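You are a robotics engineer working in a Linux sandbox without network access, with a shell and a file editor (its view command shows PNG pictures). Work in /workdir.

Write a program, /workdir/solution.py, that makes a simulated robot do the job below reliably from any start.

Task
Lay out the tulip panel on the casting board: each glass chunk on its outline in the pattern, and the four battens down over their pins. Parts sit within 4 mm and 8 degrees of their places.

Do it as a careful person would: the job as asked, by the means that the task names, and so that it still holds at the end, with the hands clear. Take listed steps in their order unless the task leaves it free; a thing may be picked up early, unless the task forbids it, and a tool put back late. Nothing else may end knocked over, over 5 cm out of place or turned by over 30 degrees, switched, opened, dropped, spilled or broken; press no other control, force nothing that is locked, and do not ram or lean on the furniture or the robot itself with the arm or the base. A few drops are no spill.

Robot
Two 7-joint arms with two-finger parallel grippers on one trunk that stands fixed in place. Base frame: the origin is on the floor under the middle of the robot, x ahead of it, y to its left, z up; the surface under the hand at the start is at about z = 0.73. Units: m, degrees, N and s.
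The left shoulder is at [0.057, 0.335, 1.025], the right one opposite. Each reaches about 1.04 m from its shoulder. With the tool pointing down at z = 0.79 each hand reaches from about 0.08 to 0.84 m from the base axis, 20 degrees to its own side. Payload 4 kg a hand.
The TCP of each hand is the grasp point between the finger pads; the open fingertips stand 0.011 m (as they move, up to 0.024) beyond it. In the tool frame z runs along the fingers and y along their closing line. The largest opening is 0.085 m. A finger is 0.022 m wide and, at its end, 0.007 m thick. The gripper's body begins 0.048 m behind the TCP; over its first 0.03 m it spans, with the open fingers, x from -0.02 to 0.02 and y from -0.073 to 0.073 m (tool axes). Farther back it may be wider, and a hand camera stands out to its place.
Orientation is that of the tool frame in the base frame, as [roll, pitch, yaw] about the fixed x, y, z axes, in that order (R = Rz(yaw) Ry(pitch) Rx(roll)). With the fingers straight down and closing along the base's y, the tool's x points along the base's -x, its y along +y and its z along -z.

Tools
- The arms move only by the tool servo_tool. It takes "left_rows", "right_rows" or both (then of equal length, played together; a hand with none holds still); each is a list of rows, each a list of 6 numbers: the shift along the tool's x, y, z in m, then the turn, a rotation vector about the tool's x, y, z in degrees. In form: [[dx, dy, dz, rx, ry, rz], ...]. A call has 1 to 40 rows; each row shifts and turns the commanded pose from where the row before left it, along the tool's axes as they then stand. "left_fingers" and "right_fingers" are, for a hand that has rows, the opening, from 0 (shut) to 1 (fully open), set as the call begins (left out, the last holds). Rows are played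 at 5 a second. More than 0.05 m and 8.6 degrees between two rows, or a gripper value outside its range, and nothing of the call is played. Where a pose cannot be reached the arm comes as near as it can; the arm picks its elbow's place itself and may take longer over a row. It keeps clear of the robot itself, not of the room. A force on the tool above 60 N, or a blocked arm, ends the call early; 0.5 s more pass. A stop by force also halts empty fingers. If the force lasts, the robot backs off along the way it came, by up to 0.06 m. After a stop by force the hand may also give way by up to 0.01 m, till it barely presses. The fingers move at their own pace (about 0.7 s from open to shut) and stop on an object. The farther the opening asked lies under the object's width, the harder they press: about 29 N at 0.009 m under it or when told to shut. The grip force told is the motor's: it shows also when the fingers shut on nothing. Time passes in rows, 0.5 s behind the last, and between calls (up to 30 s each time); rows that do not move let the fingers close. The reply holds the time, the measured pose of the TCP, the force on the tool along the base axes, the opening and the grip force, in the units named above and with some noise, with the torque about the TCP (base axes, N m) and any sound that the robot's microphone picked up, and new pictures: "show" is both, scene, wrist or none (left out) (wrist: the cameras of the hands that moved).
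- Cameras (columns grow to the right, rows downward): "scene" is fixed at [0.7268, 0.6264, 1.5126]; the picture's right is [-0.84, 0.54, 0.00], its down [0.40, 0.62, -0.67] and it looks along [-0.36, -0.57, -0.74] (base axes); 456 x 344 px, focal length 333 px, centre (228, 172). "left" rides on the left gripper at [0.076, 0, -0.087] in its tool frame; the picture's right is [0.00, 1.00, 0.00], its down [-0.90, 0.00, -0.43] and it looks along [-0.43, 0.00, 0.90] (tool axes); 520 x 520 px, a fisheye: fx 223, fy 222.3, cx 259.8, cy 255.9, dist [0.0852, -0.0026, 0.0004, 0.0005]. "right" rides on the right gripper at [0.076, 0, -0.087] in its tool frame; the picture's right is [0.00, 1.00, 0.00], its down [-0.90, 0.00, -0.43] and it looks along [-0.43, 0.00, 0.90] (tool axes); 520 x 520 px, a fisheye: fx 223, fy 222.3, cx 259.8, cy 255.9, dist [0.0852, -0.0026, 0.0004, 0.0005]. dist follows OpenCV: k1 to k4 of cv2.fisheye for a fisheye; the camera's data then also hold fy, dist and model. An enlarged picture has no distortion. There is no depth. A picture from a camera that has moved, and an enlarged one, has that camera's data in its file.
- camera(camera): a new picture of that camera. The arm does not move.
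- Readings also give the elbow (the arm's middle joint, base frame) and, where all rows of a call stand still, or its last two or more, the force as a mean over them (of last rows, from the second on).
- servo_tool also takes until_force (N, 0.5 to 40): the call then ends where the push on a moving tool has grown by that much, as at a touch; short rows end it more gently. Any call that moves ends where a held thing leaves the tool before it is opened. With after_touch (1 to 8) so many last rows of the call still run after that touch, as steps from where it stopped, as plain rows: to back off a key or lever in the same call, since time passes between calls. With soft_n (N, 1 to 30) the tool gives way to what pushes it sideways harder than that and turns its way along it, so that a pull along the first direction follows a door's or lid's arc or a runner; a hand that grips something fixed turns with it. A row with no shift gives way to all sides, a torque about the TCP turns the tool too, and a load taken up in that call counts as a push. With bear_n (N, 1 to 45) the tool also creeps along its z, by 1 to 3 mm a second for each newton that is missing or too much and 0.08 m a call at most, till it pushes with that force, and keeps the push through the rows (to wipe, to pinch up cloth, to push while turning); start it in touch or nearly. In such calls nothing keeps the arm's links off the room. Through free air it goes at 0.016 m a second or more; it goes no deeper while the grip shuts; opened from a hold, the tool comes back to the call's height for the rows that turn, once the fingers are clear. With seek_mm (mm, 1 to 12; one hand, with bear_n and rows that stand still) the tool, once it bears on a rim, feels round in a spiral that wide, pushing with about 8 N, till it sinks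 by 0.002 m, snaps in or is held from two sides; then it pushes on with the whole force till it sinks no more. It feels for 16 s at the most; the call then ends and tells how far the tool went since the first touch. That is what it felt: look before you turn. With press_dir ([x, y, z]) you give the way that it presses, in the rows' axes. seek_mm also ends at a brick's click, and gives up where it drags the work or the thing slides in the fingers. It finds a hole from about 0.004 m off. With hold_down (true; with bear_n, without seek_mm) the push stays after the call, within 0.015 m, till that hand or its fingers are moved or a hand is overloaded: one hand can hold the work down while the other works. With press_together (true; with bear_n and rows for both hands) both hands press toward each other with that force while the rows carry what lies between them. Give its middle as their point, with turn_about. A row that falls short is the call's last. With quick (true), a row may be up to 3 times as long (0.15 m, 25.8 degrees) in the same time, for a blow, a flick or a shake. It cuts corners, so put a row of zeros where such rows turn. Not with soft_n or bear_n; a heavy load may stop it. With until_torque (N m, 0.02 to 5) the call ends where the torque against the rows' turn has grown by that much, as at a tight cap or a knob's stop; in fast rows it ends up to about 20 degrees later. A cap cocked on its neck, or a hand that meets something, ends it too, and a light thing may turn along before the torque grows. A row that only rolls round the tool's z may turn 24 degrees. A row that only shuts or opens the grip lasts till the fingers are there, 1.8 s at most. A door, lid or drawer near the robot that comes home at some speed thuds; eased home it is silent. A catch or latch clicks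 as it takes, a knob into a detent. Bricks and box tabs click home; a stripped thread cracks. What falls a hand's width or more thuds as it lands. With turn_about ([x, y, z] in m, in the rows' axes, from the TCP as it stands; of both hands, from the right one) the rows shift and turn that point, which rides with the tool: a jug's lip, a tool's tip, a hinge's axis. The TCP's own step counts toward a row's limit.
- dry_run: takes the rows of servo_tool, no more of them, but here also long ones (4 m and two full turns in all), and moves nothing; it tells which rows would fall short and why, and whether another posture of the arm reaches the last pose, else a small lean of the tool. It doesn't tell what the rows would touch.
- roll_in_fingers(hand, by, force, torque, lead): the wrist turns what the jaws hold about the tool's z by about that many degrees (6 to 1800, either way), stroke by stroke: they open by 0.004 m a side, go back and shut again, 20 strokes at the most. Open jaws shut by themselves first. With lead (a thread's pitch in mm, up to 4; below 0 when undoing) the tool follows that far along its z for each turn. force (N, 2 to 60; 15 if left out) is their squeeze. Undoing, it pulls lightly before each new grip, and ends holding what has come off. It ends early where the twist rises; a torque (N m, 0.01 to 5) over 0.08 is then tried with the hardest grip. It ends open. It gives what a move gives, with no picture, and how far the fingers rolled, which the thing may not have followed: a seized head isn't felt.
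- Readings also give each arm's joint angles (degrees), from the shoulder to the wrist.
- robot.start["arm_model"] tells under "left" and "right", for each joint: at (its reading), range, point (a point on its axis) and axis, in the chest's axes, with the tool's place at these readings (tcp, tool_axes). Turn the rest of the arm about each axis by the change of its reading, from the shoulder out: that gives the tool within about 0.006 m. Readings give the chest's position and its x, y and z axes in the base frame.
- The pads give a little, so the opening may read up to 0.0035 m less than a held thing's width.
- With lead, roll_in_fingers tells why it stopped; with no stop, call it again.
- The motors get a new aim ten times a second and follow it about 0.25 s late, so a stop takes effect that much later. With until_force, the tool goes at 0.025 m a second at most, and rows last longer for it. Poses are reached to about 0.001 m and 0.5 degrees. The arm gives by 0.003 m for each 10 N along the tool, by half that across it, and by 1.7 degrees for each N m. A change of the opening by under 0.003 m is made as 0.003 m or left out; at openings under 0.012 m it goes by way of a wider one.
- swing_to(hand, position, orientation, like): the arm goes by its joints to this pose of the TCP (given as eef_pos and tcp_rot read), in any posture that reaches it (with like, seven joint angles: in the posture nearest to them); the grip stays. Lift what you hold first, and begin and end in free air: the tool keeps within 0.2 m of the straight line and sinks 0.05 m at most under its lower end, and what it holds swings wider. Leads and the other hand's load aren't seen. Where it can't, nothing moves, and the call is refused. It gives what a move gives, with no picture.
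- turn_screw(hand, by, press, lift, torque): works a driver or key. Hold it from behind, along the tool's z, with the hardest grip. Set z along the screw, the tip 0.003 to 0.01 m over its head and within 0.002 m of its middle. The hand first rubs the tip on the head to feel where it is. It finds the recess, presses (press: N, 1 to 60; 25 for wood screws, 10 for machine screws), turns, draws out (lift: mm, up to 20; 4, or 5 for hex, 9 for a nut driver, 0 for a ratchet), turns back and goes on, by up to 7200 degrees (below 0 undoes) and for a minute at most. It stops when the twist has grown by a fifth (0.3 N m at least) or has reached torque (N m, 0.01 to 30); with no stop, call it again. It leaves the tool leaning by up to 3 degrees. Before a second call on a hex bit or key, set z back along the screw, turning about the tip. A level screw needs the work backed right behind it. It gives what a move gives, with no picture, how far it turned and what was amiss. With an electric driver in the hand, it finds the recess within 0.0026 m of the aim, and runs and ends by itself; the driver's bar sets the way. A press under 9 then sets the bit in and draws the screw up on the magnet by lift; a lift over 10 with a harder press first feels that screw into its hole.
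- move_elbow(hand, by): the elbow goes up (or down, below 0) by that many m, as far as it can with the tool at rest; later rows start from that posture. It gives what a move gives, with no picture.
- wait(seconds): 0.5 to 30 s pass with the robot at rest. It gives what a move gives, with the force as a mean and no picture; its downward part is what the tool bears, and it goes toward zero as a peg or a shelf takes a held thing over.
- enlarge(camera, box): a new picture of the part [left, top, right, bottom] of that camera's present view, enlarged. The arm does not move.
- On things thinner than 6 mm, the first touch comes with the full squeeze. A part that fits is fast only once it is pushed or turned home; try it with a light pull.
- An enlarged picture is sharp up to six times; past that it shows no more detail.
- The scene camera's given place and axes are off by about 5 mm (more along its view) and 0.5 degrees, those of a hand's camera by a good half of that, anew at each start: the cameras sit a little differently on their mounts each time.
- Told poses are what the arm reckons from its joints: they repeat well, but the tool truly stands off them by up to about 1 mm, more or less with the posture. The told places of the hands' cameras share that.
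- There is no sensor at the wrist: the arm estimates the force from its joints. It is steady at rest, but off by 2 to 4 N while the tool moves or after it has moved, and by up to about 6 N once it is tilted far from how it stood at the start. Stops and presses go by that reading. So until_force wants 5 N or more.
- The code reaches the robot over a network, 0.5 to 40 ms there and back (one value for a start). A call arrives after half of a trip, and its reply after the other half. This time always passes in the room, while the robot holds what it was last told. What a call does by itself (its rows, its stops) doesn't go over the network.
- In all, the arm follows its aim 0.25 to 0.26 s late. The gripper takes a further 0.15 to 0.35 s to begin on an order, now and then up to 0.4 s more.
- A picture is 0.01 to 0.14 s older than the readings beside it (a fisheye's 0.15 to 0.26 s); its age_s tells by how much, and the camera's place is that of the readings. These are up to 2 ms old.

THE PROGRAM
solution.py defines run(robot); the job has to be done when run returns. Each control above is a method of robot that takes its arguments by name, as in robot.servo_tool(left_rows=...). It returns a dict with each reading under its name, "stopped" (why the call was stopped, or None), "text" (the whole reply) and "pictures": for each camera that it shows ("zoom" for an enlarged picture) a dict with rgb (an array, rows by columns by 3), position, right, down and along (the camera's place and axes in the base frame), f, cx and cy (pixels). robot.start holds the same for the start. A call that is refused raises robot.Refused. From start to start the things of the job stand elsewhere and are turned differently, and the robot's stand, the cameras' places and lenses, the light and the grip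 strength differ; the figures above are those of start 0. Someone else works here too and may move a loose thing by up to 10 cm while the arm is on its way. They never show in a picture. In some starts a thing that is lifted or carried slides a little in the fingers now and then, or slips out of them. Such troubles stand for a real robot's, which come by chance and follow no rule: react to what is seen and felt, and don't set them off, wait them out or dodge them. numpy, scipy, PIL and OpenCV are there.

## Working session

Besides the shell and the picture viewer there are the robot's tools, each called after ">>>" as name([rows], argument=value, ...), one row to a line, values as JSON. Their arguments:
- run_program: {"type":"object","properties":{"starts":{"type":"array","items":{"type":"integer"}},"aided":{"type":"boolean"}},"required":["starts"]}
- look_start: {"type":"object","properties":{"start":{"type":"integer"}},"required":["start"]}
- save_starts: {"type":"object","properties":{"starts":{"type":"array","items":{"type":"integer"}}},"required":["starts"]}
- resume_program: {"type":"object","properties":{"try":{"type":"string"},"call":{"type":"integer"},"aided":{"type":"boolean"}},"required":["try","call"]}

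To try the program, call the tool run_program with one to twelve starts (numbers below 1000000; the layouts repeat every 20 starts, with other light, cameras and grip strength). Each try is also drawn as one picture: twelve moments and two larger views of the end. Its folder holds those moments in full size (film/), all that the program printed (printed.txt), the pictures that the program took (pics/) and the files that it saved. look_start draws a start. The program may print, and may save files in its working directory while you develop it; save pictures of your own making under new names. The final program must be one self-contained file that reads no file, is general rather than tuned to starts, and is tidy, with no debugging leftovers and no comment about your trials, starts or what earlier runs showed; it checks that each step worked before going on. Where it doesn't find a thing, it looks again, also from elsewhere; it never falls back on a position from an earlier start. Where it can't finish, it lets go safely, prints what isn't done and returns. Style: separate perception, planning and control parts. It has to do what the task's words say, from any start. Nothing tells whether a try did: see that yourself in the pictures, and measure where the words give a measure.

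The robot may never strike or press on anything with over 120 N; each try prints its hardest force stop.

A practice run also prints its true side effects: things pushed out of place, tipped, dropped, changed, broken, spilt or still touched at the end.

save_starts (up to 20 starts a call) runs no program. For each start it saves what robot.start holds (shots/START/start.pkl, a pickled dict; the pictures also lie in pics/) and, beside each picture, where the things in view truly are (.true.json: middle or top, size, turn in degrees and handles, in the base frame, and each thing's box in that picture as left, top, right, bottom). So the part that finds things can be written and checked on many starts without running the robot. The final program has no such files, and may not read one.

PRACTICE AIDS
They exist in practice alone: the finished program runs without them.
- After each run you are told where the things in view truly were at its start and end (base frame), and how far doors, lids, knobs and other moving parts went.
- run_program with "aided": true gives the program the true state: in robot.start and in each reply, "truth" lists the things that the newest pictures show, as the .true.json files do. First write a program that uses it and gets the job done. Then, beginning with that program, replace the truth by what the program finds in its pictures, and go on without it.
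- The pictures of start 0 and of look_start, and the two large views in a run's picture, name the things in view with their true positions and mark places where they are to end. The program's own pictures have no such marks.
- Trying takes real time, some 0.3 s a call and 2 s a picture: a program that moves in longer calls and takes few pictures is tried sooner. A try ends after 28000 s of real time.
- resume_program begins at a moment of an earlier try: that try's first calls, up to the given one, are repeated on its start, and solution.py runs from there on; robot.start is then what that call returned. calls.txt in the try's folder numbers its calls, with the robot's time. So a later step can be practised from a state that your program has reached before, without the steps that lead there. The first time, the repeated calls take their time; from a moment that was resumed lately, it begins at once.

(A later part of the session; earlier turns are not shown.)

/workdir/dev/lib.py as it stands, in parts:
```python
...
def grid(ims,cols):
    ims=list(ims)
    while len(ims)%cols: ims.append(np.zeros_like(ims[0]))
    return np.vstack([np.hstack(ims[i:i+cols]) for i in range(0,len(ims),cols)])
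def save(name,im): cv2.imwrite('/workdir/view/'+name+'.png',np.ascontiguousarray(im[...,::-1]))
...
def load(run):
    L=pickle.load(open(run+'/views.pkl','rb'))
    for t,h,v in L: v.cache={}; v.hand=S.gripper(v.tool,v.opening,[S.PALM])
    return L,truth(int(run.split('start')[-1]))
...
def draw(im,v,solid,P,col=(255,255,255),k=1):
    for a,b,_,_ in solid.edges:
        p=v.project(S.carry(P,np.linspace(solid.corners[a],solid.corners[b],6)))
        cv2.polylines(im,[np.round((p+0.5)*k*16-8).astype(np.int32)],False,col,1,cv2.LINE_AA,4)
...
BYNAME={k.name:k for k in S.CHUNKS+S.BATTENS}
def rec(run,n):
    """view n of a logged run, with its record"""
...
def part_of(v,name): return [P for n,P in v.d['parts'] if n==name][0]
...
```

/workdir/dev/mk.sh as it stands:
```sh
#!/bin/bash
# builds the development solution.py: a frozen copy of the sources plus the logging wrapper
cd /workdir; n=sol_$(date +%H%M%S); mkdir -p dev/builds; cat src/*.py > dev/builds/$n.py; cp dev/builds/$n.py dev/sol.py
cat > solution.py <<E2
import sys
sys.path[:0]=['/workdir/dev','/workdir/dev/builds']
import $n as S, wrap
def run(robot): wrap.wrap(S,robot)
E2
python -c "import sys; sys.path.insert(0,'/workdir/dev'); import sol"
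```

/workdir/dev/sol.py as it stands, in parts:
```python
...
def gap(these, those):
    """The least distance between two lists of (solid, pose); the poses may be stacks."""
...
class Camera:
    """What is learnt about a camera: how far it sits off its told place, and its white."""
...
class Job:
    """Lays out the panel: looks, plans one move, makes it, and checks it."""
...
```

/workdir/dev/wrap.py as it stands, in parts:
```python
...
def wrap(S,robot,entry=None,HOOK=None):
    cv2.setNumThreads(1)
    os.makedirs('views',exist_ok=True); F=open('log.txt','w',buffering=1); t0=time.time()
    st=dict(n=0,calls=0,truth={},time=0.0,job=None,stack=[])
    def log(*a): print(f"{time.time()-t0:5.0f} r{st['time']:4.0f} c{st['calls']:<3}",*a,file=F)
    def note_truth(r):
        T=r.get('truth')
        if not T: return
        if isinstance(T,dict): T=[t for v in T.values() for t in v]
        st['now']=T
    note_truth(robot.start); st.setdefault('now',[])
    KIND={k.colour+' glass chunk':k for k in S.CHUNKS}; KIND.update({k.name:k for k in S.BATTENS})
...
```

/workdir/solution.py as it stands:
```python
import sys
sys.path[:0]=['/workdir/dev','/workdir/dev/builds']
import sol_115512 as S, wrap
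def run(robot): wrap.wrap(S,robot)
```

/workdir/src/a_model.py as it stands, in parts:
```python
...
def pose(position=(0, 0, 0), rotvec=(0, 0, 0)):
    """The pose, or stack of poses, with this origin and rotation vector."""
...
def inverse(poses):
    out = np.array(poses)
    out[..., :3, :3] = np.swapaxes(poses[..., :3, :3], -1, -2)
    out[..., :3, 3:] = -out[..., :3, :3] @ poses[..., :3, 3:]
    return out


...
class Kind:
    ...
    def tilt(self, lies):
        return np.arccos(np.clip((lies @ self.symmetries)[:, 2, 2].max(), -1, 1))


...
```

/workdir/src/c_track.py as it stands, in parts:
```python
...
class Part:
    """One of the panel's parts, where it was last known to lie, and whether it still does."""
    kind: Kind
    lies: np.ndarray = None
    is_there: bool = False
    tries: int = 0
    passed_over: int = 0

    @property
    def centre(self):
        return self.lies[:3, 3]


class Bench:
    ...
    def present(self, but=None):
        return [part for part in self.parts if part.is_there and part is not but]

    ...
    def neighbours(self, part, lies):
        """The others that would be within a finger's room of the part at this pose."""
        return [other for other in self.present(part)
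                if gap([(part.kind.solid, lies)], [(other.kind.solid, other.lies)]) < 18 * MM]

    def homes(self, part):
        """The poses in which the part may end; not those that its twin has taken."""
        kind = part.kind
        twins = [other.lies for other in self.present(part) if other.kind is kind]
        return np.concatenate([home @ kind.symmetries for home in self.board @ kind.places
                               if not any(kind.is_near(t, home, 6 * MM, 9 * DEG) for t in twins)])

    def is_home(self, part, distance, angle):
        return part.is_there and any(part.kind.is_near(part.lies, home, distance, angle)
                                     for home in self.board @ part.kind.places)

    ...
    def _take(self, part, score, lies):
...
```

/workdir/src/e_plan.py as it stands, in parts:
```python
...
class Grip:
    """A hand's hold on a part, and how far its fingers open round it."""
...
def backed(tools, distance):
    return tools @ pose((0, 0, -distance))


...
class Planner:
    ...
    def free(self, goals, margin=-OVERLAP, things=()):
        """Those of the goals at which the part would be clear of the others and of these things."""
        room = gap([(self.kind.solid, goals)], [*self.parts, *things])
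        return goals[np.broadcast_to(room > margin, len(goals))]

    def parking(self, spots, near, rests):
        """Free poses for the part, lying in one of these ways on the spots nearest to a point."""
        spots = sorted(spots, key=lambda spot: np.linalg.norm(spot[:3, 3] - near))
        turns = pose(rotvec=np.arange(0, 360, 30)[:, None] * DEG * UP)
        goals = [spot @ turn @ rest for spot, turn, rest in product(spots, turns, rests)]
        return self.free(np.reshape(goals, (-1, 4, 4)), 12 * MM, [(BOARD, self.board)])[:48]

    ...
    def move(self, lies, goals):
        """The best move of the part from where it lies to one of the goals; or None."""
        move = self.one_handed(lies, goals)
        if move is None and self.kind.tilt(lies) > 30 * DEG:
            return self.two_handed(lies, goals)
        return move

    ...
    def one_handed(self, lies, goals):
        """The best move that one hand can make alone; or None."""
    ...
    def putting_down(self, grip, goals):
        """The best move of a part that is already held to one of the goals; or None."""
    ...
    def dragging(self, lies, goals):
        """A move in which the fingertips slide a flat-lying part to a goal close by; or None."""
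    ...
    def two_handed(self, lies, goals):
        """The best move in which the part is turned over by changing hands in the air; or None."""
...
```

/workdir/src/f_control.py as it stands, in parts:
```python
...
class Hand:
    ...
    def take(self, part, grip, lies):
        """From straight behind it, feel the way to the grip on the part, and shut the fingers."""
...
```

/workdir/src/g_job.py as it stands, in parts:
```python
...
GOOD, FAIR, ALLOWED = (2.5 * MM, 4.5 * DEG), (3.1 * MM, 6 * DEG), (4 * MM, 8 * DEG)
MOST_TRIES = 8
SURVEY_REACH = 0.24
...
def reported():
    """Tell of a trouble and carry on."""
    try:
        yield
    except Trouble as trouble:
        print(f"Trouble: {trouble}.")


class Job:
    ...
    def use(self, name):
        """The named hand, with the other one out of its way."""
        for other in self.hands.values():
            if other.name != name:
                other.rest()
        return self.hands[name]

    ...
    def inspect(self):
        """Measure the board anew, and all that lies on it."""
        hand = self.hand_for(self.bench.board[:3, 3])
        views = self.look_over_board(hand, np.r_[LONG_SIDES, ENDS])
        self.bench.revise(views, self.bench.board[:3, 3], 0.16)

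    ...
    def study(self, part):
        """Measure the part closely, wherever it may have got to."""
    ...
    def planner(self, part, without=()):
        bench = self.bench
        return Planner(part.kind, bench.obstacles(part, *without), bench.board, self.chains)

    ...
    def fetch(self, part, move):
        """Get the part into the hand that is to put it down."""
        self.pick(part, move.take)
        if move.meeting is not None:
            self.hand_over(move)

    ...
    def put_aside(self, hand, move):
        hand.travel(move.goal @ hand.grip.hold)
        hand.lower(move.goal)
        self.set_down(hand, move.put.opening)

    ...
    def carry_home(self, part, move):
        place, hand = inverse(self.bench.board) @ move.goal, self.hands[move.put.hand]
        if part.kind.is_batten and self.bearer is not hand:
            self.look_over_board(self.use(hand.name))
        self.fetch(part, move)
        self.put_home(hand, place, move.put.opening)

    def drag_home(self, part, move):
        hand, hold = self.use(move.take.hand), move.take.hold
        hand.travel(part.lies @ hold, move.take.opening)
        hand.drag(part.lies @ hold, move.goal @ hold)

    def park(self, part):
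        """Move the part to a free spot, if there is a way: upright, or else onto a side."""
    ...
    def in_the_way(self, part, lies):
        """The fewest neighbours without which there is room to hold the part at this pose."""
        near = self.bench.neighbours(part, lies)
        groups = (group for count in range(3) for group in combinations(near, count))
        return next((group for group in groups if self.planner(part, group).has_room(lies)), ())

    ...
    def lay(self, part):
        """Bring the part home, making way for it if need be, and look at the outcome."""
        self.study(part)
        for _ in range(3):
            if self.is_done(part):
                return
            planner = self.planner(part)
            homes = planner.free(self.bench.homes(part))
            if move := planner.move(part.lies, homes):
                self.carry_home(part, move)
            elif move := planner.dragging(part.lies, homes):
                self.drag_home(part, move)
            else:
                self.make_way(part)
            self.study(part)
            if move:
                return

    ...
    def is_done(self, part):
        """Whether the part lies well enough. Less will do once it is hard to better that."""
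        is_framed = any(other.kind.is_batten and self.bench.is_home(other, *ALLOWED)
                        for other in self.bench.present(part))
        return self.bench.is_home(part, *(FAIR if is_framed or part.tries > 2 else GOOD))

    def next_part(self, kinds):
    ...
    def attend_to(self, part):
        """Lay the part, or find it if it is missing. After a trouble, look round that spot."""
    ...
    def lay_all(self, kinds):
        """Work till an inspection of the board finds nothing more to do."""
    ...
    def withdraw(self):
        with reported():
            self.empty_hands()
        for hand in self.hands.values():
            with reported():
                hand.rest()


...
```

```bash
cd /workdir; grep -n "" runs/019_start76/log.txt | sed -n '/LAY long batten 1/,/c413/p' | cut -d: -f2- | cut -c7-150 | tail -48; cd dev; python - <<'E'
from lib import *
ims=[cv2.resize(rec('019_start76',n).rgb,(480,480)) for n in (156,157,159)]
save('a',grid(ims,3))
E
```

```text
r 908 c342 LAY long batten 1
r 923 c346   find long batten v129,130 1.03 at[ 456 -366  752] t0/0 err[0.2 0.4 0. ] y-0 
r 923 c346   move r lean0 spare7.0 tip[27  0 -4] > r lean0 spare3.9 tip[27  0 -4]
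r 936 c350   took w-0.1 [-0.3  0.1 -0.7] [-1.  -1.9  2.9]
r 946 c354   swing r LOAD ['put_home'] [ 46  52  37  77 -33  62 -90] to [572 -75 822] 94 from [570 -71 822] 94
r 952 c358   slide v133 [2.4 0.  0. ] 0.93
r 952 c358   board NOT unmoved v133
r 952 c358   look_over_board
r 965 c362   NO board r v134,135 [473.3 -54.4 748.3] y-86.46 err[ -4.7 -13.4]
r 965 c362   board r v134,135 [478.5 -40.8 748.3] y-84.45 err[0.5 0.2]
r 974 c364   lowered [ 0.5  0.4 11.5] [ 0.2 -0.1 -0.5] F [0.1 0.7 1.2] True
r 979 c365   STOP ['seek'] stopped in row 1 (right hand): it sank and bears again, or is held from two sides; the commanded pose is now the meas
r 979 c365   sought [-1.1  0.7 -7.8] 1, 1.0248] chest axes: [[1.0, 0.0, 0.0], [0.0, 1.0, 0.0], [0.0, 0.0, 1.0]] stopped in row 1 (right hand): i
r 994 c371   board r v136,137 [477.6 -41.7 748.3] y-84.99 err[-0.4 -0.7]
r 994 c371   find long batten v136,137 1.08 at[575 -32 760] t0/0 err[-0. -0.  0.] y-0 home 1.4 0.6 moved [ 1.3  0.4 -3.6]
r 994 c371 LAY long batten 1
r1006 c375   find long batten v138,139 1.04 at[ 454 -266  752] t0/0 err[-0.7  0.4  0. ] y-0 
r1006 c375   move r lean0 spare7.0 tip[13  0 -4] > r lean0 spare1.2 tip[13  0 -4]
r1018 c379   took w-0.1 [ 0.6 -0.3  0.1] [-2.2 -2.7  3.7]
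r1023 c383   slide v142 [-0.  0.  0.] 0.99
r1029 c384   lowered [ 0.4 -0.2 -0.3] [-0.   0.1  0.1] F [-0.3 -2.7  7.8] False
r1040 c390   board r v143,144 [477.4 -41.3 748.3] y-84.77 err[-0.6 -0.3]
r1040 c390   find long batten v143,144 1.08 at[381 -51 760] t0/0 err[-0.1  0.5  0. ] y0 home 0.5 0.1 
r1040 c390   revise cream chunk v143,144 0.03 at[443 -44 759] t0/0 err[-10.1  -9.5   0. ] y14 MISSING 
r1040 c390   revise brown chunk v143,144 0.72 at[404  19 759] t0/0 err[-0.3 -1.  -0. ] y-1 home 2.5 0.1 moved [-0.2 -1.5  0. ]
r1040 c390   revise purple chunk v143,144 0.75 at[ 419 -119  759] t0/0 err[-0.4  0.5 -0. ] y1 home 0.9 0.3 moved [-1.2 -1.   0. ]
r1040 c390   find cream chunk v143,144 0.59 at[460 -36 758] t90/0 err[14.6 -1.7 -1. ] y95 home 20.5 172.5 moved [17.2  7.8 -1.4]
r1040 c390 LAY cream chunk 2
r1052 c394   board r v145,146 [477.6 -40.8 748.3] y-84.80 err[-0.4  0.2]
r1052 c394   find cream chunk v145,146 0.70 at[453 -34 759] t0/0 err[0.4 0.9 0. ] y-0 home 15.5 10.5 moved [-6.7  1.7  1.4]
r1052 c394   revise red chunk v145,146 0.76 at[517 -38 759] t0/0 err[-0.7  0.  -0. ] y0 home 1.6 1.2 moved [-1.  -1.3  0. ]
r1052 c394   revise green chunk v145,146 0.69 at[447  14 759] t0/0 err[-0.1  0.6  0. ] y-0 home 4.7 7.6 moved [-5.4  0.9  0. ]
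r1052 c394   revise teal chunk v145,146 0.70 at[464 -99 759] t0/0 err[-0.8  0.2  0. ] y-1 home 2.3 0.8 moved [-1.8 -1.5  0. ]
r1052 c394   move r lean0 spare2.2 tip[ 0 18 -5] > r lean0 spare1.2 tip[ 0 18 -5]
r1065 c398   took w-0.1 [ 0.8  0.8 -0.4] [-1.1 -2.5  1.2]
r1074 c403   lowered [ 0.7 -0.1  0. ] [-0.1 -0.1 -0.1] F [ 0.1 -1.7  2.7] True
r1085 c409   board r v150,151 [477.7 -40.9 748.3] y-84.68 err[-0.3  0.1]
r1085 c409   find cream chunk v150,151 0.77 at[442 -44 759] t0/0 err[-0.3  0.2 -0. ] y-0 home 0.5 0.6 
r1085 c409 LAY orange chunk 2
r1095 c413   board r v152,153 [477.9 -40.8 748.3] y-84.72 err[-0.1  0.2]
```

View /workdir/view/a.png

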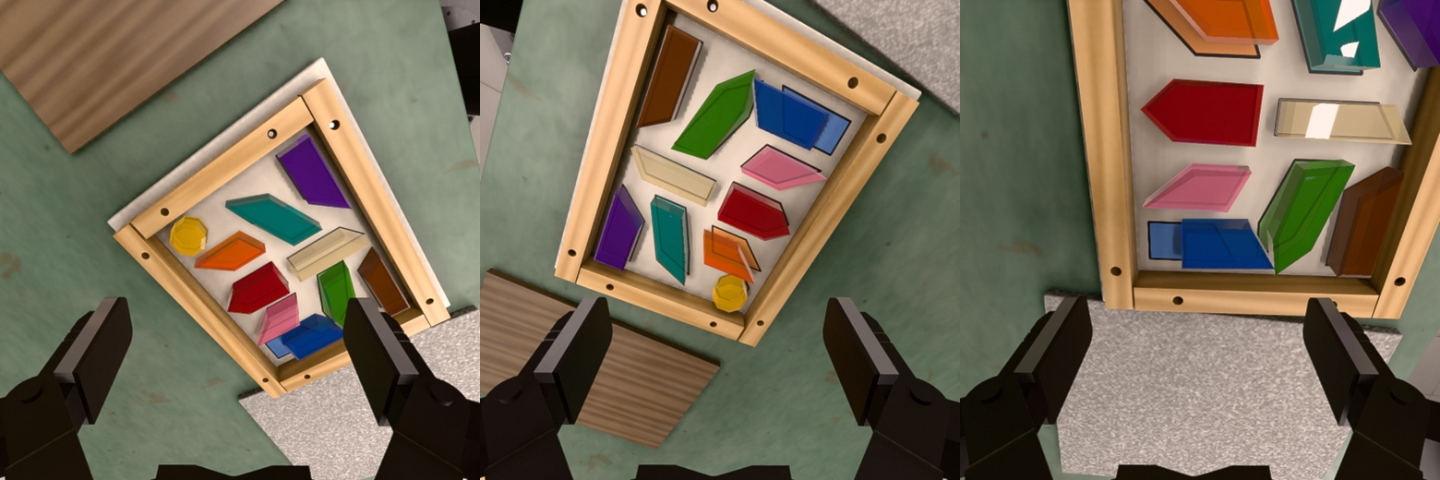

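```bash
cd /workdir; cat > dev/res.py <<'E'
"""entry for resume_program: rebuilds the job's state from a logged run"""
import pickle,glob,numpy as np
def rebuilt(S,robot,run,last):
    R=[pickle.load(open(f'/workdir/runs/{run}/views/{n:03}.pkl','rb')) for n in range(1,last+1)]
    st=pickle.load(open('/workdir/shots/0/start.pkl','rb'))
    for k in ('arm_model',): robot.start.setdefault(k,st[k])
    job=S.Job(robot)
    for d in R: job.hands[d['hand']].camera=S.Camera(**d['view']['camera'])
    B=job.bench; B.board=R[-1]['board']
    for d in R[14:]:
        for p,(n,P) in zip(B.parts,d['parts']):
            if P is not None: B._take(p,1,P)
    return job
def finish(S,job):
    with S.reported():
        job.inspect()
        job.lay_all(S.CHUNKS+S.BATTENS)
    job.withdraw()
E
cat > dev/mkres.sh <<'E'
#!/bin/bash
# mkres.sh RUN LASTVIEW 'python statements on job'
cd /workdir; dev/mk.sh; sed -i '$d' solution.py
cat >> solution.py <<E2
import res, numpy as np
def entry(robot):
    job=res.rebuilt(S,robot,'$1',$2)
    $3
    res.finish(S,job)
def run(robot): wrap.wrap(S,robot,entry)
E2
E
chmod +x dev/mkres.sh; dev/mkres.sh 019_start76 160 pass; cat solution.py
cd dev; cat > t4.py <<'E'
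from lib import *
from t_plan import *
import res
class R: start=pickle.load(open('/workdir/shots/16/start.pkl','rb')); Refused=Exception
job=res.rebuilt(S,R,'019_start76',160)
print(len(job.bench.level_spots))
B=job.bench
for p in B.parts:
    if not job.is_done(p):
        t=time.time(); pl=job.planner(p); H=pl.free(B.homes(p)); m=pl.move(p.lies,H); d=pl.dragging(p.lies,H)
        print(p.kind.name,len(H),m is not None,d is not None,[[o.kind.name for o in job.in_the_way(p,l)] for l in (p.lies,B.homes(p)[0])],round(time.time()-t))
for p in B.parts[:4]:
    pl=job.planner(p); print(p.kind.name,len(B.homes(p)),pl.move(p.lies,pl.parking(B.level_spots,S.MEETING_PLACE,p.kind.rests[:1])) is not None, pl.move(p.lies,pl.parking(B.level_spots,S.MEETING_PLACE,[])))
p=B.parts[5]; pl=job.planner(p)
print(pl.two_handed(p.lies,pl.parking(B.level_spots,S.MEETING_PLACE,[])), pl.putting_down(S.Grip('left',pl.holds[0],0.03,0.04),pl.parking([],S.MEETING_PLACE,[])))
E
python t4.py
```

```text
import sys
sys.path[:0]=['/workdir/dev','/workdir/dev/builds']
import sol_115544 as S, wrap
import res, numpy as np
def entry(robot):
    job=res.rebuilt(S,robot,'019_start76',160)
    pass
    res.finish(S,job)
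def run(robot): wrap.wrap(S,robot,entry)
15
blue chunk 1 False True [[], ['short batten']] 10
orange chunk 1 True True [[], []] 5
green chunk 1 True True [[], []] 4
long batten 4 True None
long batten 4 True None
short batten 4 True None
short batten 4 True None
None None
```

>>> resume_program(try="019_start76", call=429, aided=true)

```text
start 76: the program crashed; ended at 1148 s after 0 calls; force stops 0; side effects: none; picture: runs/020_start76/film.png
truly, at the start (base frame, m): casting board middle [0.474, -0.055, 0.747], turned -86.0 degrees; long batten middle [0.455, -0.266, 0.752], turned -179.0 degrees; long batten middle [0.456, -0.366, 0.752], turned -179.0 degrees; short batten middle [0.456, -0.316, 0.752], turned -179.0 degrees; short batten middle [0.447, -0.439, 0.752], turned -17.0 degrees; red glass chunk middle [0.371, 0.283, 0.751], turned 82.0 degrees; pink glass chunk middle [0.634, 0.318, 0.751], turned -91.0 degrees; orange glass chunk middle [0.371, 0.154, 0.751], turned -80.0 degrees; cream glass chunk middle [0.371, 0.219, 0.751], turned -97.0 degrees; green glass chunk middle [0.489, 0.341, 0.751], turned 71.0 degrees; teal glass chunk middle [0.572, 0.227, 0.751], turned -162.0 degrees; yellow glass chunk middle [0.454, 0.203, 0.751], turned 7.0 degrees; blue glass chunk middle [0.581, 0.154, 0.751], turned -99.0 degrees; brown glass chunk middle [0.5, 0.167, 0.751], turned 93.0 degrees; purple glass chunk middle [0.392, 0.355, 0.751], turned -144.0 degrees; felt board middle [0.476, 0.251, 0.735], turned -90.0 degrees
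truly, at the end (base frame, m): casting board middle [0.478, -0.041, 0.747], turned -84.0 degrees; long batten middle [0.381, -0.051, 0.76], turned -85.0 degrees; long batten middle [0.575, -0.032, 0.76], turned -84.0 degrees; short batten middle [0.466, 0.08, 0.76], turned -174.0 degrees; short batten middle [0.489, -0.163, 0.76], turned 5.0 degrees; red glass chunk middle [0.522, -0.038, 0.759], turned -86.0 degrees; pink glass chunk middle [0.519, 0.006, 0.759], turned -86.0 degrees; orange glass chunk middle [0.521, -0.087, 0.759], turned -85.0 degrees; cream glass chunk middle [0.438, -0.045, 0.759], turned -85.0 degrees; green glass chunk middle [0.443, 0.019, 0.759], turned -77.0 degrees; teal glass chunk middle [0.465, -0.103, 0.759], turned -85.0 degrees; yellow glass chunk middle [0.544, -0.124, 0.759], turned 5.0 degrees; blue glass chunk middle [0.491, 0.043, 0.759], turned -82.0 degrees; brown glass chunk middle [0.405, 0.016, 0.759], turned -84.0 degrees; purple glass chunk middle [0.42, -0.113, 0.759], turned -85.0 degrees; felt board middle [0.476, 0.251, 0.735], turned -90.0 degrees
Traceback (most recent call last):
  File "solution.py", line 9, in run
    def run(robot): wrap.wrap(S,robot,entry)
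                    ~~~~~~~~~^^^^^^^^^^^^^^^
  File "/workdir/dev/wrap.py", line 104, in wrap
    try: (entry or S.run)(R())
         ~~~~~~~~~~~~~~~~^^^^^
  File "solution.py", line 6, in entry
    job=res.rebuilt(S,robot,'019_start76',160)
  File "/workdir/dev/res.py", line 12, in rebuilt
    if P is not None: B._take(p,1,P)
                      ~~~~~~~^^^^^^^
  File "/workdir/dev/wrap.py", line 51, in g
    if after: after(r,b,*a,**k)
              ~~~~~^^^^^^^^^^^^
  File "/workdir/dev/wrap.py", line 66, in taken
    was,old=b; how=st['stack'][-1]; moved=old is not None and p.is_there and not p.kind.is_near(old,p.lies,0.0015,0.05)
                   ~~~~~~~~~~~^^^^
IndexError: list index out of range
```

```bash
cd /workdir/dev; cat > t4.py <<'E'
from lib import *
from t_plan import *
import res
class R: start=pickle.load(open('/workdir/shots/16/start.pkl','rb')); Refused=Exception
job=res.rebuilt(S,R,'019_start76',160)
B=job.bench
p=B.parts[4]; print(p.kind.name, (S.inverse(B.board@p.kind.places[0])@p.lies)[:3,3]*1000)
near=B.neighbours(p,p.lies); print([(o.kind.name,S.gap([(p.kind.solid,p.lies)],[(o.kind.solid,o.lies)])) for o in near])
pl=job.planner(p); m=pl.one_handed(p.lies,p.lies[None]); print(m and (S.inverse(p.lies)@p.lies@m.take.hold, m.take.width,m.take.opening))
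E
python t4.py
```

```text
blue chunk [ 4.26 -9.06 -0.29]
[('long batten', np.float64(0.017693085576905465)), ('short batten', np.float64(0.012652204711411942)), ('pink chunk', np.float64(0.01166352246201622)), ('green chunk', np.float64(0.014766151331702667))]
(array([[ 0.  ,  1.  ,  0.  ,  0.  ],
       [ 0.97,  0.  ,  0.26, -0.03],
       [ 0.26, -0.  , -0.97,  0.02],
       [ 0.  ,  0.  ,  0.  ,  1.  ]]), np.float64(0.030000000000000002), 0.0325)
```

```bash
cd /workdir; sed -i "s/job:None,stack=\[\])/job=None,stack=['top'])/; s/job=None,stack=\[\])/job=None,stack=['top'])/" dev/wrap.py; grep -n "stack=\[" dev/wrap.py | head -2; dev/mkres.sh 019_start76 160 pass
```

```text
8:    st=dict(n=0,calls=0,truth={},time=0.0,job=None,stack=['top'])
```

>>> resume_program(try="019_start76", call=429, aided=true)

```text
start 76: the program ran to its end; ended at 1419 s after 102 calls; force stops 0; side effects: none; picture: runs/021_start76/film.png
truly, at the start (base frame, m): casting board middle [0.474, -0.055, 0.747], turned -86.0 degrees; long batten middle [0.455, -0.266, 0.752], turned -179.0 degrees; long batten middle [0.456, -0.366, 0.752], turned -179.0 degrees; short batten middle [0.456, -0.316, 0.752], turned -179.0 degrees; short batten middle [0.447, -0.439, 0.752], turned -17.0 degrees; red glass chunk middle [0.371, 0.283, 0.751], turned 82.0 degrees; pink glass chunk middle [0.634, 0.318, 0.751], turned -91.0 degrees; orange glass chunk middle [0.371, 0.154, 0.751], turned -80.0 degrees; cream glass chunk middle [0.371, 0.219, 0.751], turned -97.0 degrees; green glass chunk middle [0.489, 0.341, 0.751], turned 71.0 degrees; teal glass chunk middle [0.572, 0.227, 0.751], turned -162.0 degrees; yellow glass chunk middle [0.454, 0.203, 0.751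], turned 7.0 degrees; blue glass chunk middle [0.581, 0.154, 0.751], turned -99.0 degrees; brown glass chunk middle [0.5, 0.167, 0.751], turned 93.0 degrees; purple glass chunk middle [0.392, 0.355, 0.751], turned -144.0 degrees; felt board middle [0.476, 0.251, 0.735], turned -90.0 degrees
truly, at the end (base frame, m): casting board middle [0.478, -0.041, 0.747], turned -84.0 degrees; long batten middle [0.381, -0.051, 0.76], turned -85.0 degrees; long batten middle [0.575, -0.032, 0.76], turned -84.0 degrees; short batten middle [0.466, 0.08, 0.76], turned -174.0 degrees; short batten middle [0.489, -0.163, 0.76], turned 5.0 degrees; red glass chunk middle [0.524, -0.037, 0.759], turned -84.0 degrees; pink glass chunk middle [0.519, 0.006, 0.759], turned -86.0 degrees; orange glass chunk middle [0.527, -0.081, 0.759], turned -84.0 degrees; cream glass chunk middle [0.438, -0.045, 0.759], turned -85.0 degrees; green glass chunk middle [0.448, 0.018, 0.759], turned -84.0 degrees; teal glass chunk middle [0.465, -0.103, 0.759], turned -85.0 degrees; yellow glass chunk middle [0.546, -0.123, 0.759], turned 4.0 degrees; blue glass chunk middle [0.516, 0.049, 0.759], turned -84.0 degrees; brown glass chunk middle [0.405, 0.016, 0.759], turned -84.0 degrees; purple glass chunk middle [0.42, -0.113, 0.759], turned -85.0 degrees; batten board middle [0.456, -0.341, 0.735], turned -89.0 degrees
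```

```bash
cd /workdir; cut -c7-190 runs/021_start76/log.txt
```

```text
r   0 c0     inspect
r   0 c0     look_over_board [ 1.6 -1.6  0.   3.1]
r1164 c8     board r v1,2,3,4 [477.5 -40.4 748.3] y-84.53 err[-0.5  0.6]
r1164 c8     revise blue chunk v1,2,3,4 0.65 at[495  45 759] t0/0 err[0.3 0.2 0. ] y-0 home 24.8 2.2 moved [-15.1  -2.1   0. ]
r1164 c8   LAY blue chunk 1
r1177 c12    board r v5,6 [477.4 -40.3 748.3] y-84.66 err[-0.6  0.7]
r1177 c12    find blue chunk v5,6 0.66 at[496  45 759] t0/0 err[0.5 0.3 0. ] y-1 home 24.8 1.8 
r1177 c12    move None
r1177 c12    ODD drag_home blue chunk
r1196 c15    STOP ['drag'] stopped in row 13 (left hand): the force on the tool changed by as much as was asked; the commanded pose now lies on the row's line, as far along as the tool
r1210 c22    board l v7,8 [478.4 -40.5 748.3] y-84.44 err[0.4 0.5]
r1210 c22    find blue chunk v7,8 0.76 at[520  50 759] t0/0 err[ 0.3 -0.  -0. ] y-0 home 1.7 0.0 moved [24.2  5.6  0. ]
r1210 c22  LAY green chunk 1
r1226 c26    board l v9,10 [478.5 -40.4 748.3] y-84.47 err[0.5 0.6]
r1226 c26    find green chunk v9,10 0.73 at[448  15 759] t0/0 err[ 0.6 -0.  -0. ] y-0 home 4.6 7.2 
r1226 c26    move l lean0 spare3.1 tip[-13   5  -5] > l lean0 spare4.0 tip[-13   5  -5]
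r1239 c30    took w0.2 [ 0.2 -0.5 -1.2] [-1.9 -1.8  0.8]
r1248 c35    lowered [-0.1  0.6 -0.3] [ 0.  -0.2  0.1] F [-1.9 -1.   7.1] False
r1263 c41    board l v14,15 [478.2 -40.5 748.3] y-84.46 err[0.2 0.5]
r1263 c41    find green chunk v14,15 0.75 at[452  14 759] t0/0 err[ 0.5  0.7 -0. ] y-0 home 0.4 0.2 
r1263 c41  LAY orange chunk 1
r1274 c45    board l v16,17 [478.6 -41.  748.3] y-84.47 err[ 0.6 -0. ]
r1274 c45    find orange chunk v16,17 0.68 at[518 -88 759] t0/0 err[ 1.1 -0.2  0. ] y0 home 8.7 0.5 
r1274 c45    move r lean0 spare3.4 tip[-1 -8 -5] > r lean0 spare1.2 tip[-1 -8 -5]
r1293 c50    took w0.1 [-0.9 -0.  -0.7] [ 0.9 -1.4  1.4]
r1302 c55    lowered [-0.   0.2 -0.3] [-0.  0. -0.] F [-0.3 -2.7  3.1] True
r1317 c61    board r v21,22 [478.3 -40.9 748.3] y-84.49 err[0.3 0.1]
r1317 c61    find orange chunk v21,22 0.72 at[524 -82 759] t0/0 err[0.4 0.6 0. ] y-1 home 0.3 0.1 
r1317 c61    revise red chunk v21,22 0.79 at[517 -34 759] t0/0 err[0.6 0.3 0. ] y-0 home 3.4 0.7 moved [-0.9  4.2  0. ]
r1317 c61  LAY red chunk 1
r1326 c65    board r v23,24 [478.  -40.7 748.3] y-84.43 err[-0.   0.3]
r1326 c65    find red chunk v23,24 0.69 at[517 -34 759] t0/0 err[ 0.1  0.4 -0. ] y0 home 3.2 0.4 
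r1326 c65    move r lean0 spare1.5 tip[ 0 24 -5] > r lean0 spare1.3 tip[ 0 24 -5]
r1341 c69    took w0.0 [-0.2  0.1 -0.1] [-1.  -2.7  1.6]
r1350 c74    lowered [ 0.8  0.1 -0.1] [0.1 0.  0.1] F [ 0.8 -2.6  4.6] False
r1361 c80    board r v28,29 [478.1 -40.2 748.3] y-84.49 err[0.1 0.8]
r1361 c80    find red chunk v28,29 0.65 at[519 -37 759] t0/0 err[-0.3  0.8  0. ] y-0 home 0.9 0.1 
r1361 c80  LAY yellow chunk 1
r1371 c84    board r v30,31 [478.2 -40.7 748.3] y-84.46 err[0.2 0.3]
r1371 c84    find yellow chunk v30,31 0.71 at[ 544 -124  759] t0/0 err[-0.4  0.4  0. ] y1 home 3.1 0.1 
r1371 c84    move None
r1371 c84    ODD drag_home yellow chunk
r1394 c93    board r v32,33 [478.3 -40.5 748.3] y-84.57 err[0.3 0.5]
r1394 c93    find yellow chunk v32,33 0.73 at[ 546 -123  759] t0/0 err[ 0.1 -0.4  0. ] y1 home 1.0 0.6 moved [2.6 0.3 0. ]
r1394 c93    inspect
r1394 c93    look_over_board [ 1.6 -1.6  0.   3.1]
r1412 c101   board r v34,35,36,37 [477.9 -40.4 748.3] y-84.59 err[-0.1  0.6]
r1419 c102 FINAL lon 0.8 0.1 lon 0.6 0.3 sho 1.2 0.0 sho 0.4 0.3 blu 1.6 0.2 pin 1.7 0.9 ora 0.7 0.1 red 0.8 0.3 yel 1.1 1.4 cre 0.7 1.0 gre 0.5 0.1 tea 2.7 0.6 bro 2.0 0.0 pur 1.5 0.2
r1419 c102 END
```

```bash
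cd /workdir; cat > dev/sub.py <<'E'
def sub(path, old, new):
    path='/workdir/'+path
    s=open(path).read(); assert s.count(old)==1,(path,old,s.count(old)); open(path,'w').write(s.replace(old,new))
E
cd dev; python - <<'E'
from sub import sub
sub('src/g_job.py','''            if move := planner.move(part.lies, homes):
                self.carry_home(part, move)
            elif move := planner.dragging(part.lies, homes):
                self.drag_home(part, move)
''','''            if part.drags < MOST_DRAGS and (move := planner.dragging(part.lies, homes)):
                self.drag_home(part, move)
            elif move := planner.move(part.lies, homes):
                self.carry_home(part, move)
''')
sub('src/g_job.py','''        hand, hold = self.use(move.take.hand), move.take.hold
''','''        hand, hold = self.use(move.take.hand), move.take.hold
        part.drags += 1
''')
sub('src/g_job.py','MOST_TRIES = 8','MOST_TRIES, MOST_DRAGS = 8, 4')
sub('src/c_track.py','    tries: int = 0\n','    tries: int = 0\n    drags: int = 0\n')
sub('src/g_job.py','''        """Whether the part lies well enough. Less will do once it is hard to better that."""
        is_framed = any(other.kind.is_batten and self.bench.is_home(other, *ALLOWED)
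                        for other in self.bench.present(part))
        return self.bench.is_home(part, *(FAIR if is_framed or part.tries > 2 else GOOD))
''','''        """Whether the part lies well enough. Less will do if it has proved hard to place."""
        return self.bench.is_home(part, *(GOOD if part.tries < 4 else FAIR))
''')
E
cat > t4.py <<'E'
from lib import *
from t_plan import *
import res
class R: start=pickle.load(open('/workdir/shots/16/start.pkl','rb')); Refused=Exception
job=res.rebuilt(S,R,'019_start76',160)
B=job.bench
for p in B.parts: p.lies=min((B.board@pl for pl in p.kind.places),key=lambda h:np.linalg.norm((h-p.lies)[:3,3]))
for p in B.parts[:4]: p.is_there=False; p.lies=None
for p in B.parts[4:]:
    home=p.lies; k=p.kind; out=[]
    spot=B.level_spots[7]
    for r in k.rests[1:]:
        t=time.time(); p.lies=spot@S.pose(rotvec=S.UP*0.7)@r; pl=job.planner(p); H=pl.free(B.homes(p)); m=pl.move(p.lies,H)
        res_='H' if m else None
        if not m:
            m=pl.move(p.lies,pl.parking(B.level_spots,S.MEETING_PLACE,k.rests[:1])); res_='U' if m else None
        if not m:
            sides=[q for q in k.rests if abs(q[2,2])<0.5]
            m=pl.move(p.lies,pl.parking(B.level_spots,S.MEETING_PLACE,sides)); res_='S' if m else 'NONE'
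        out.append(f"t{np.degrees(k.tilt(p.lies)):.0f}:{res_}{'2' if m and m.meeting is not None else ''}({time.time()-t:.0f})")
    p.lies=home; print(k.name,*out,flush=True)
E
timeout 570 python t4.py
```

```text
blue chunk t180:S2(15) t90:H2(2) t90:H2(1) t122:H2(1) t120:H2(2)
pink chunk t180:S2(8) t90:H2(2) t90:H2(1) t90:H2(2) t90:H2(1) t121:H2(1)
orange chunk t180:S2(7) t90:H2(1) t90:H2(2) t90:H2(1) t90:H2(1) t121:H2(1)
red chunk t180:S2(21) t90:H2(2) t90:H2(2) t123:H2(2) t123:H2(1)
yellow chunk t180:H2(6) t90:H(0) t123:H2(3)
cream chunk t180:S2(22) t90:H2(2) t90:H2(2)
green chunk t180:S2(10) t90:H2(2) t90:H2(2) t120:H2(2)
teal chunk t180:S2(12) t90:H2(1) t90:H2(1) t120:H2(1)
brown chunk t180:S2(20) t90:H2(2) t90:H2(3)
purple chunk t180:S2(28) t90:H2(1) t90:H2(2) t122:H2(1)
```

```bash
cd /workdir; cat >> dev/res.py <<'E'
def test_way(S,job):
    B=job.bench; job.inspect(); job.lay_all(S.CHUNKS+S.BATTENS)
    blue=B.parts[4]; bat=min(B.parts[2:4],key=lambda p:np.linalg.norm(p.centre-blue.centre))
    job.park(bat)
    for want in (0,-1):
        job.study(blue); pl=job.planner(blue); rests=[r for r in blue.kind.rests if abs(r[2,2]-want)<0.1]
        m=pl.two_handed(blue.lies,pl.parking(B.level_spots,S.MEETING_PLACE,rests))
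        print('inject',want,m is not None)
        if m: job.fetch(blue,m); job.put_aside(job.hands[m.put.hand],m)
    job.attend_to(bat); job.study(blue)
E
dev/mkres.sh 019_start76 160 'res.test_way(S,job)'
```

```text
(no output)
```

>>> resume_program(try="019_start76", call=429, aided=true)

```text
start 76: the program crashed; ended at 1482 s after 108 calls; force stops 0; side effects: none; picture: runs/022_start76/film.png
truly, at the start (base frame, m): casting board middle [0.474, -0.055, 0.747], turned -86.0 degrees; long batten middle [0.455, -0.266, 0.752], turned -179.0 degrees; long batten middle [0.456, -0.366, 0.752], turned -179.0 degrees; short batten middle [0.456, -0.316, 0.752], turned -179.0 degrees; short batten middle [0.447, -0.439, 0.752], turned -17.0 degrees; red glass chunk middle [0.371, 0.283, 0.751], turned 82.0 degrees; pink glass chunk middle [0.634, 0.318, 0.751], turned -91.0 degrees; orange glass chunk middle [0.371, 0.154, 0.751], turned -80.0 degrees; cream glass chunk middle [0.371, 0.219, 0.751], turned -97.0 degrees; green glass chunk middle [0.489, 0.341, 0.751], turned 71.0 degrees; teal glass chunk middle [0.572, 0.227, 0.751], turned -162.0 degrees; yellow glass chunk middle [0.454, 0.203, 0.751], turned 7.0 degrees; blue glass chunk middle [0.581, 0.154, 0.751], turned -99.0 degrees; brown glass chunk middle [0.5, 0.167, 0.751], turned 93.0 degrees; purple glass chunk middle [0.392, 0.355, 0.751], turned -144.0 degrees; felt board middle [0.476, 0.251, 0.735], turned -90.0 degrees
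truly, at the end (base frame, m): casting board middle [0.478, -0.041, 0.747], turned -84.0 degrees; long batten middle [0.381, -0.051, 0.76], turned -85.0 degrees; long batten middle [0.575, -0.032, 0.76], turned -84.0 degrees; short batten middle [0.376, 0.219, 0.752], turned -163.0 degrees; short batten middle [0.489, -0.163, 0.76], turned 5.0 degrees; red glass chunk middle [0.522, -0.038, 0.759], turned -86.0 degrees; pink glass chunk middle [0.519, 0.006, 0.759], turned -86.0 degrees; orange glass chunk middle [0.527, -0.08, 0.759], turned -84.0 degrees; cream glass chunk middle [0.438, -0.045, 0.759], turned -85.0 degrees; green glass chunk middle [0.447, 0.018, 0.759], turned -83.0 degrees; teal glass chunk middle [0.465, -0.103, 0.759], turned -85.0 degrees; yellow glass chunk middle [0.548, -0.122, 0.759], turned 4.0 degrees; blue glass chunk middle [0.522, 0.053, 0.759], turned -54.0 degrees; brown glass chunk middle [0.405, 0.016, 0.759], turned -84.0 degrees; purple glass chunk middle [0.42, -0.113, 0.759], turned -85.0 degrees; felt board middle [0.476, 0.251, 0.735], turned -90.0 degrees
inject 0 True
Traceback (most recent call last):
  File "solution.py", line 9, in run
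    def run(robot): wrap.wrap(S,robot,entry)
                    ~~~~~~~~~^^^^^^^^^^^^^^^
  File "/workdir/dev/wrap.py", line 104, in wrap
    try: (entry or S.run)(R())
         ~~~~~~~~~~~~~~~~^^^^^
  File "solution.py", line 7, in entry
    res.test_way(S,job)
    ~~~~~~~~~~~~^^^^^^^
  File "/workdir/dev/res.py", line 27, in test_way
    if m: job.fetch(blue,m); job.put_aside(job.hands[m.put.hand],m)
          ~~~~~~~~~^^^^^^^^
  File "/workdir/dev/builds/sol_122710.py", line 1836, in fetch
    self.pick(part, move.take)
    ~~~~~~~~~^^^^^^^^^^^^^^^^^
  File "/workdir/dev/wrap.py", line 46, in g
    try: r=f(*a,**k)
           ~^^^^^^^^
  File "/workdir/dev/builds/sol_122710.py", line 1812, in pick
    hand.take(part, grip, lies)
    ~~~~~~~~~^^^^^^^^^^^^^^^^^^
  File "/workdir/dev/wrap.py", line 46, in g
    try: r=f(*a,**k)
           ~^^^^^^^^
  File "/workdir/dev/builds/sol_122710.py", line 1577, in take
    raise Trouble(f"the {self.name} hand did not get hold of the {part.kind.name}")
sol_122710.Trouble: the left hand did not get hold of the blue chunk
```

```bash
cd /workdir; cut -c7-150 runs/022_start76/log.txt | grep -v "  board [lr]"; cat runs/022_start76/printed.txt | head -20 | cut -c1-200
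```

```text
r   0 c0     inspect
r   0 c0     look_over_board [ 1.6 -1.6  0.   3.1]
r1165 c8     revise blue chunk v1,2,3,4 0.66 at[495  44 759] t0/0 err[ 0.3 -0.2  0. ] y-0 home 24.9 2.2 moved [-15.2  -2.2   0. ]
r1165 c8   LAY blue chunk 1
r1181 c12    find blue chunk v5,6 0.67 at[496  44 759] t0/0 err[ 0.9 -0.1 -0. ] y-1 home 24.8 1.9 
r1181 c12    ODD drag_home blue chunk
r1200 c15    STOP ['drag'] stopped in row 13 (left hand): the force on the tool changed by as much as was asked; the commanded pose now lies on 
r1214 c22    find blue chunk v7,8 0.76 at[519  50 759] t0/0 err[ 1.3 -0.  -0. ] y-0 home 1.5 0.1 moved [23.  6.  0.]
r1214 c22  LAY green chunk 1
r1232 c26    find green chunk v9,10 0.73 at[448  15 759] t0/0 err[ 0.5 -0.1  0. ] y-0 home 4.5 7.2 
r1232 c26    ODD drag_home green chunk
r1243 c28    STOP ['drag'] stopped in row 13 (left hand): the force on the tool changed by as much as was asked; the commanded pose now lies on 
r1253 c35    find green chunk v11,12 0.79 at[452  14 759] t0/0 err[ 0.9  0.7 -0. ] y-0 home 0.5 1.4 moved [ 4.1 -0.6  0. ]
r1253 c35  LAY orange chunk 1
r1271 c39    find orange chunk v13,14 0.68 at[518 -88 759] t0/0 err[ 1.1 -0.2  0. ] y-0 home 8.5 0.5 
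r1271 c39    ODD drag_home orange chunk
r1289 c42    STOP ['drag'] stopped in row 13 (right hand): the force on the tool changed by as much as was asked; the commanded pose now lies on
r1300 c49    find orange chunk v15,16 0.73 at[523 -82 759] t0/0 err[ 0.1 -0.4 -0. ] y0 home 0.4 0.9 moved [5.6 6.6 0. ]
r1300 c49  LAY yellow chunk 1
r1313 c53    find yellow chunk v17,18 0.72 at[ 544 -124  759] t0/0 err[-0.4  0.4  0. ] y0 home 2.8 0.1 
r1313 c53    ODD drag_home yellow chunk
r1328 c55    STOP ['drag'] stopped in row 13 (right hand): the force on the tool changed by as much as was asked; the commanded pose now lies on
r1338 c62    find yellow chunk v19,20 0.75 at[ 548 -122  759] t0/0 err[-0.1  0.5  0. ] y1 home 1.9 0.7 moved [4.2 2.1 0. ]
r1338 c62  LAY teal chunk 1
r1348 c66    find teal chunk v21,22 0.62 at[464 -99 759] t0/0 err[ 0.  -0.2 -0. ] y-0 home 2.6 0.9 
r1348 c66    ODD drag_home teal chunk
r1361 c68    STOP ['drag'] stopped in row 13 (right hand): the force on the tool changed by as much as was asked; the commanded pose now lies on
r1371 c74    find teal chunk v23,24 0.67 at[464 -99 759] t0/0 err[0.1 0.1 0. ] y0 home 2.2 0.4 
r1371 c74    inspect
r1371 c74    look_over_board [ 1.6 -1.6  0.   3.1]
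r1398 c83    ODD park short batten
r1410 c87    find short batten v29,30 1.01 at[466  80 760] t0/0 err[0.4 0.1 0. ] y-0 home 0.7 0.2 
r1410 c87    revise blue chunk v29,30 0.43 at[518  50 759] t0/0 err[-0.5 -0.6  0. ] y-1 home 2.9 0.6 
r1410 c87    revise brown chunk v29,30 0.36 at[404  20 759] t0/0 err[-0.1  0.1 -0. ] y-0 MISSING 
r1410 c87    find brown chunk v29,30 0.36 at[404  20 759] t0/0 err[-0.1  0.1 -0. ] y-0 MISSING 
r1410 c87    move l lean0 spare2.0 tip[17  0  4] > l lean0 spare4.0 tip[17  0  4]
r1438 c92    took w-0.1 [-0.1  0.4  0.3] [-1.2 -1.6 -0.3]
r1438 c93    put_aside
r1448 c96    lowered [ 0.2  0.4 -0.3] [-0.2  0.2 -0.1] F [-1.  -0.9  2. ] True
r1459 c102   find blue chunk v33,34 0.77 at[519  51 759] t0/0 err[0.7 0.3 0. ] y-0 home 1.9 0.2 
r1482 c108   TROUBLE take the left hand did not get hold of the blue chunk
r1482 c108 Traceback (most recent call last):
 "/workdir/dev/wrap.py", line 104, in wrap
y: (entry or S.run)(R())
   ~~~~~~~~~~~~~~~~^^^^^
 "solution.py", line 7, in entry
s.test_way(S,job)
~~~~~~~~~~^^^^^^^
 "/workdir/dev/res.py", line 27, in test_way
 m: job.fetch(blue,m); job.put_aside(job.hands[m.put.hand],m)
    ~~~~~~~~~^^^^^^^^
 "/workdir/dev/builds/sol_122710.py", line 1836, in fetch
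lf.pick(part, move.take)
~~~~~~~^^^^^^^^^^^^^^^^^
 "/workdir/dev/wrap.py", line 46, in g
y: r=f(*a,**k)
     ~^^^^^^^^
 "/workdir/dev/builds/sol_122710.py", line 1812, in pick
nd.take(part, grip, lies)
~~~~~~~^^^^^^^^^^^^^^^^^^
 "/workdir/dev/wrap.py", line 46, in g
y: r=f(*a,**k)
     ~^^^^^^^^
 "/workdir/dev/builds/sol_122710.py", line 1577, in take
ise Trouble(f"the {self.name} hand did not get hold of the {part.kind.name}")
2710.Trouble: the left hand did not get hold of the blue chunk

r1482 c108 END
inject 0 True
Traceback (most recent call last):
  File "solution.py", line 9, in run
    def run(robot): wrap.wrap(S,robot,entry)
                    ~~~~~~~~~^^^^^^^^^^^^^^^
  File "/workdir/dev/wrap.py", line 104, in wrap
    try: (entry or S.run)(R())
         ~~~~~~~~~~~~~~~~^^^^^
  File "solution.py", line 7, in entry
    res.test_way(S,job)
    ~~~~~~~~~~~~^^^^^^^
  File "/workdir/dev/res.py", line 27, in test_way
    if m: job.fetch(blue,m); job.put_aside(job.hands[m.put.hand],m)
          ~~~~~~~~~^^^^^^^^
  File "/workdir/dev/builds/sol_122710.py", line 1836, in fetch
    self.pick(part, move.take)
```

```bash
cd /workdir/dev; ls ../runs/022_start76/views | tail -3; tail -8 ../runs/022_start76/calls.txt; python - <<'E'
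from lib import *
v=rec('022_start76',35); print(v.d['tool'],v.d['width'])
k=BYNAME['blue chunk']; P=part_of(v,'blue chunk'); print((S.inverse(P)@S.backed(v.d['tool'],-0.072)))
print(k.solid.outline*1000)
im=v.rgb.copy(); draw(im,v,k.solid,P)
f=[cv2.imread(x)[...,::-1] for x in sorted(glob.glob('/workdir/runs/022_start76/film/*'))]; print([x.shape for x in f], sorted(glob.glob('/workdir/runs/022_start76/film/*'))[-4:])
save('a',np.hstack([cv2.resize(im,(600,600)),cv2.resize(f[-1],(800,600))]))
E
```

```text
033.pkl
034.pkl
035.pkl
530 1458.6 s servo_tool
531 1458.7 s enlarge
532 1473.2 s servo_tool
533 1473.2 s enlarge
534 1477.7 s servo_tool
535 1479.0 s servo_tool
536 1480.4 s servo_tool
537 1481.9 s servo_tool
[[ 0.96  0.1   0.25  0.46]
 [ 0.09 -1.    0.02  0.04]
 [ 0.26  0.   -0.97  0.85]
 [ 0.    0.    0.    1.  ]] 0.0328
[[ 0.    1.    0.    0.  ]
 [ 0.97 -0.    0.26 -0.04]
 [ 0.26  0.   -0.97  0.03]
 [ 0.    0.    0.    1.  ]]
[[-14.18 -36.25]
 [ 15.82 -18.25]
 [ 15.82  27.75]
 [-14.18  27.75]]
[(400, 640, 3), (400, 640, 3), (400, 640, 3), (400, 640, 3), (400, 640, 3), (400, 640, 3), (400, 640, 3), (400, 640, 3), (400, 640, 3), (400, 640, 3), (400, 640, 3), (400, 640, 3)] ['/workdir/runs/022_start76/film/08_1433s.png', '/workdir/runs/022_start76/film/09_1433s.png', '/workdir/runs/022_start76/film/10_1482s.png', '/workdir/runs/022_start76/film/11_1482s.png']
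```

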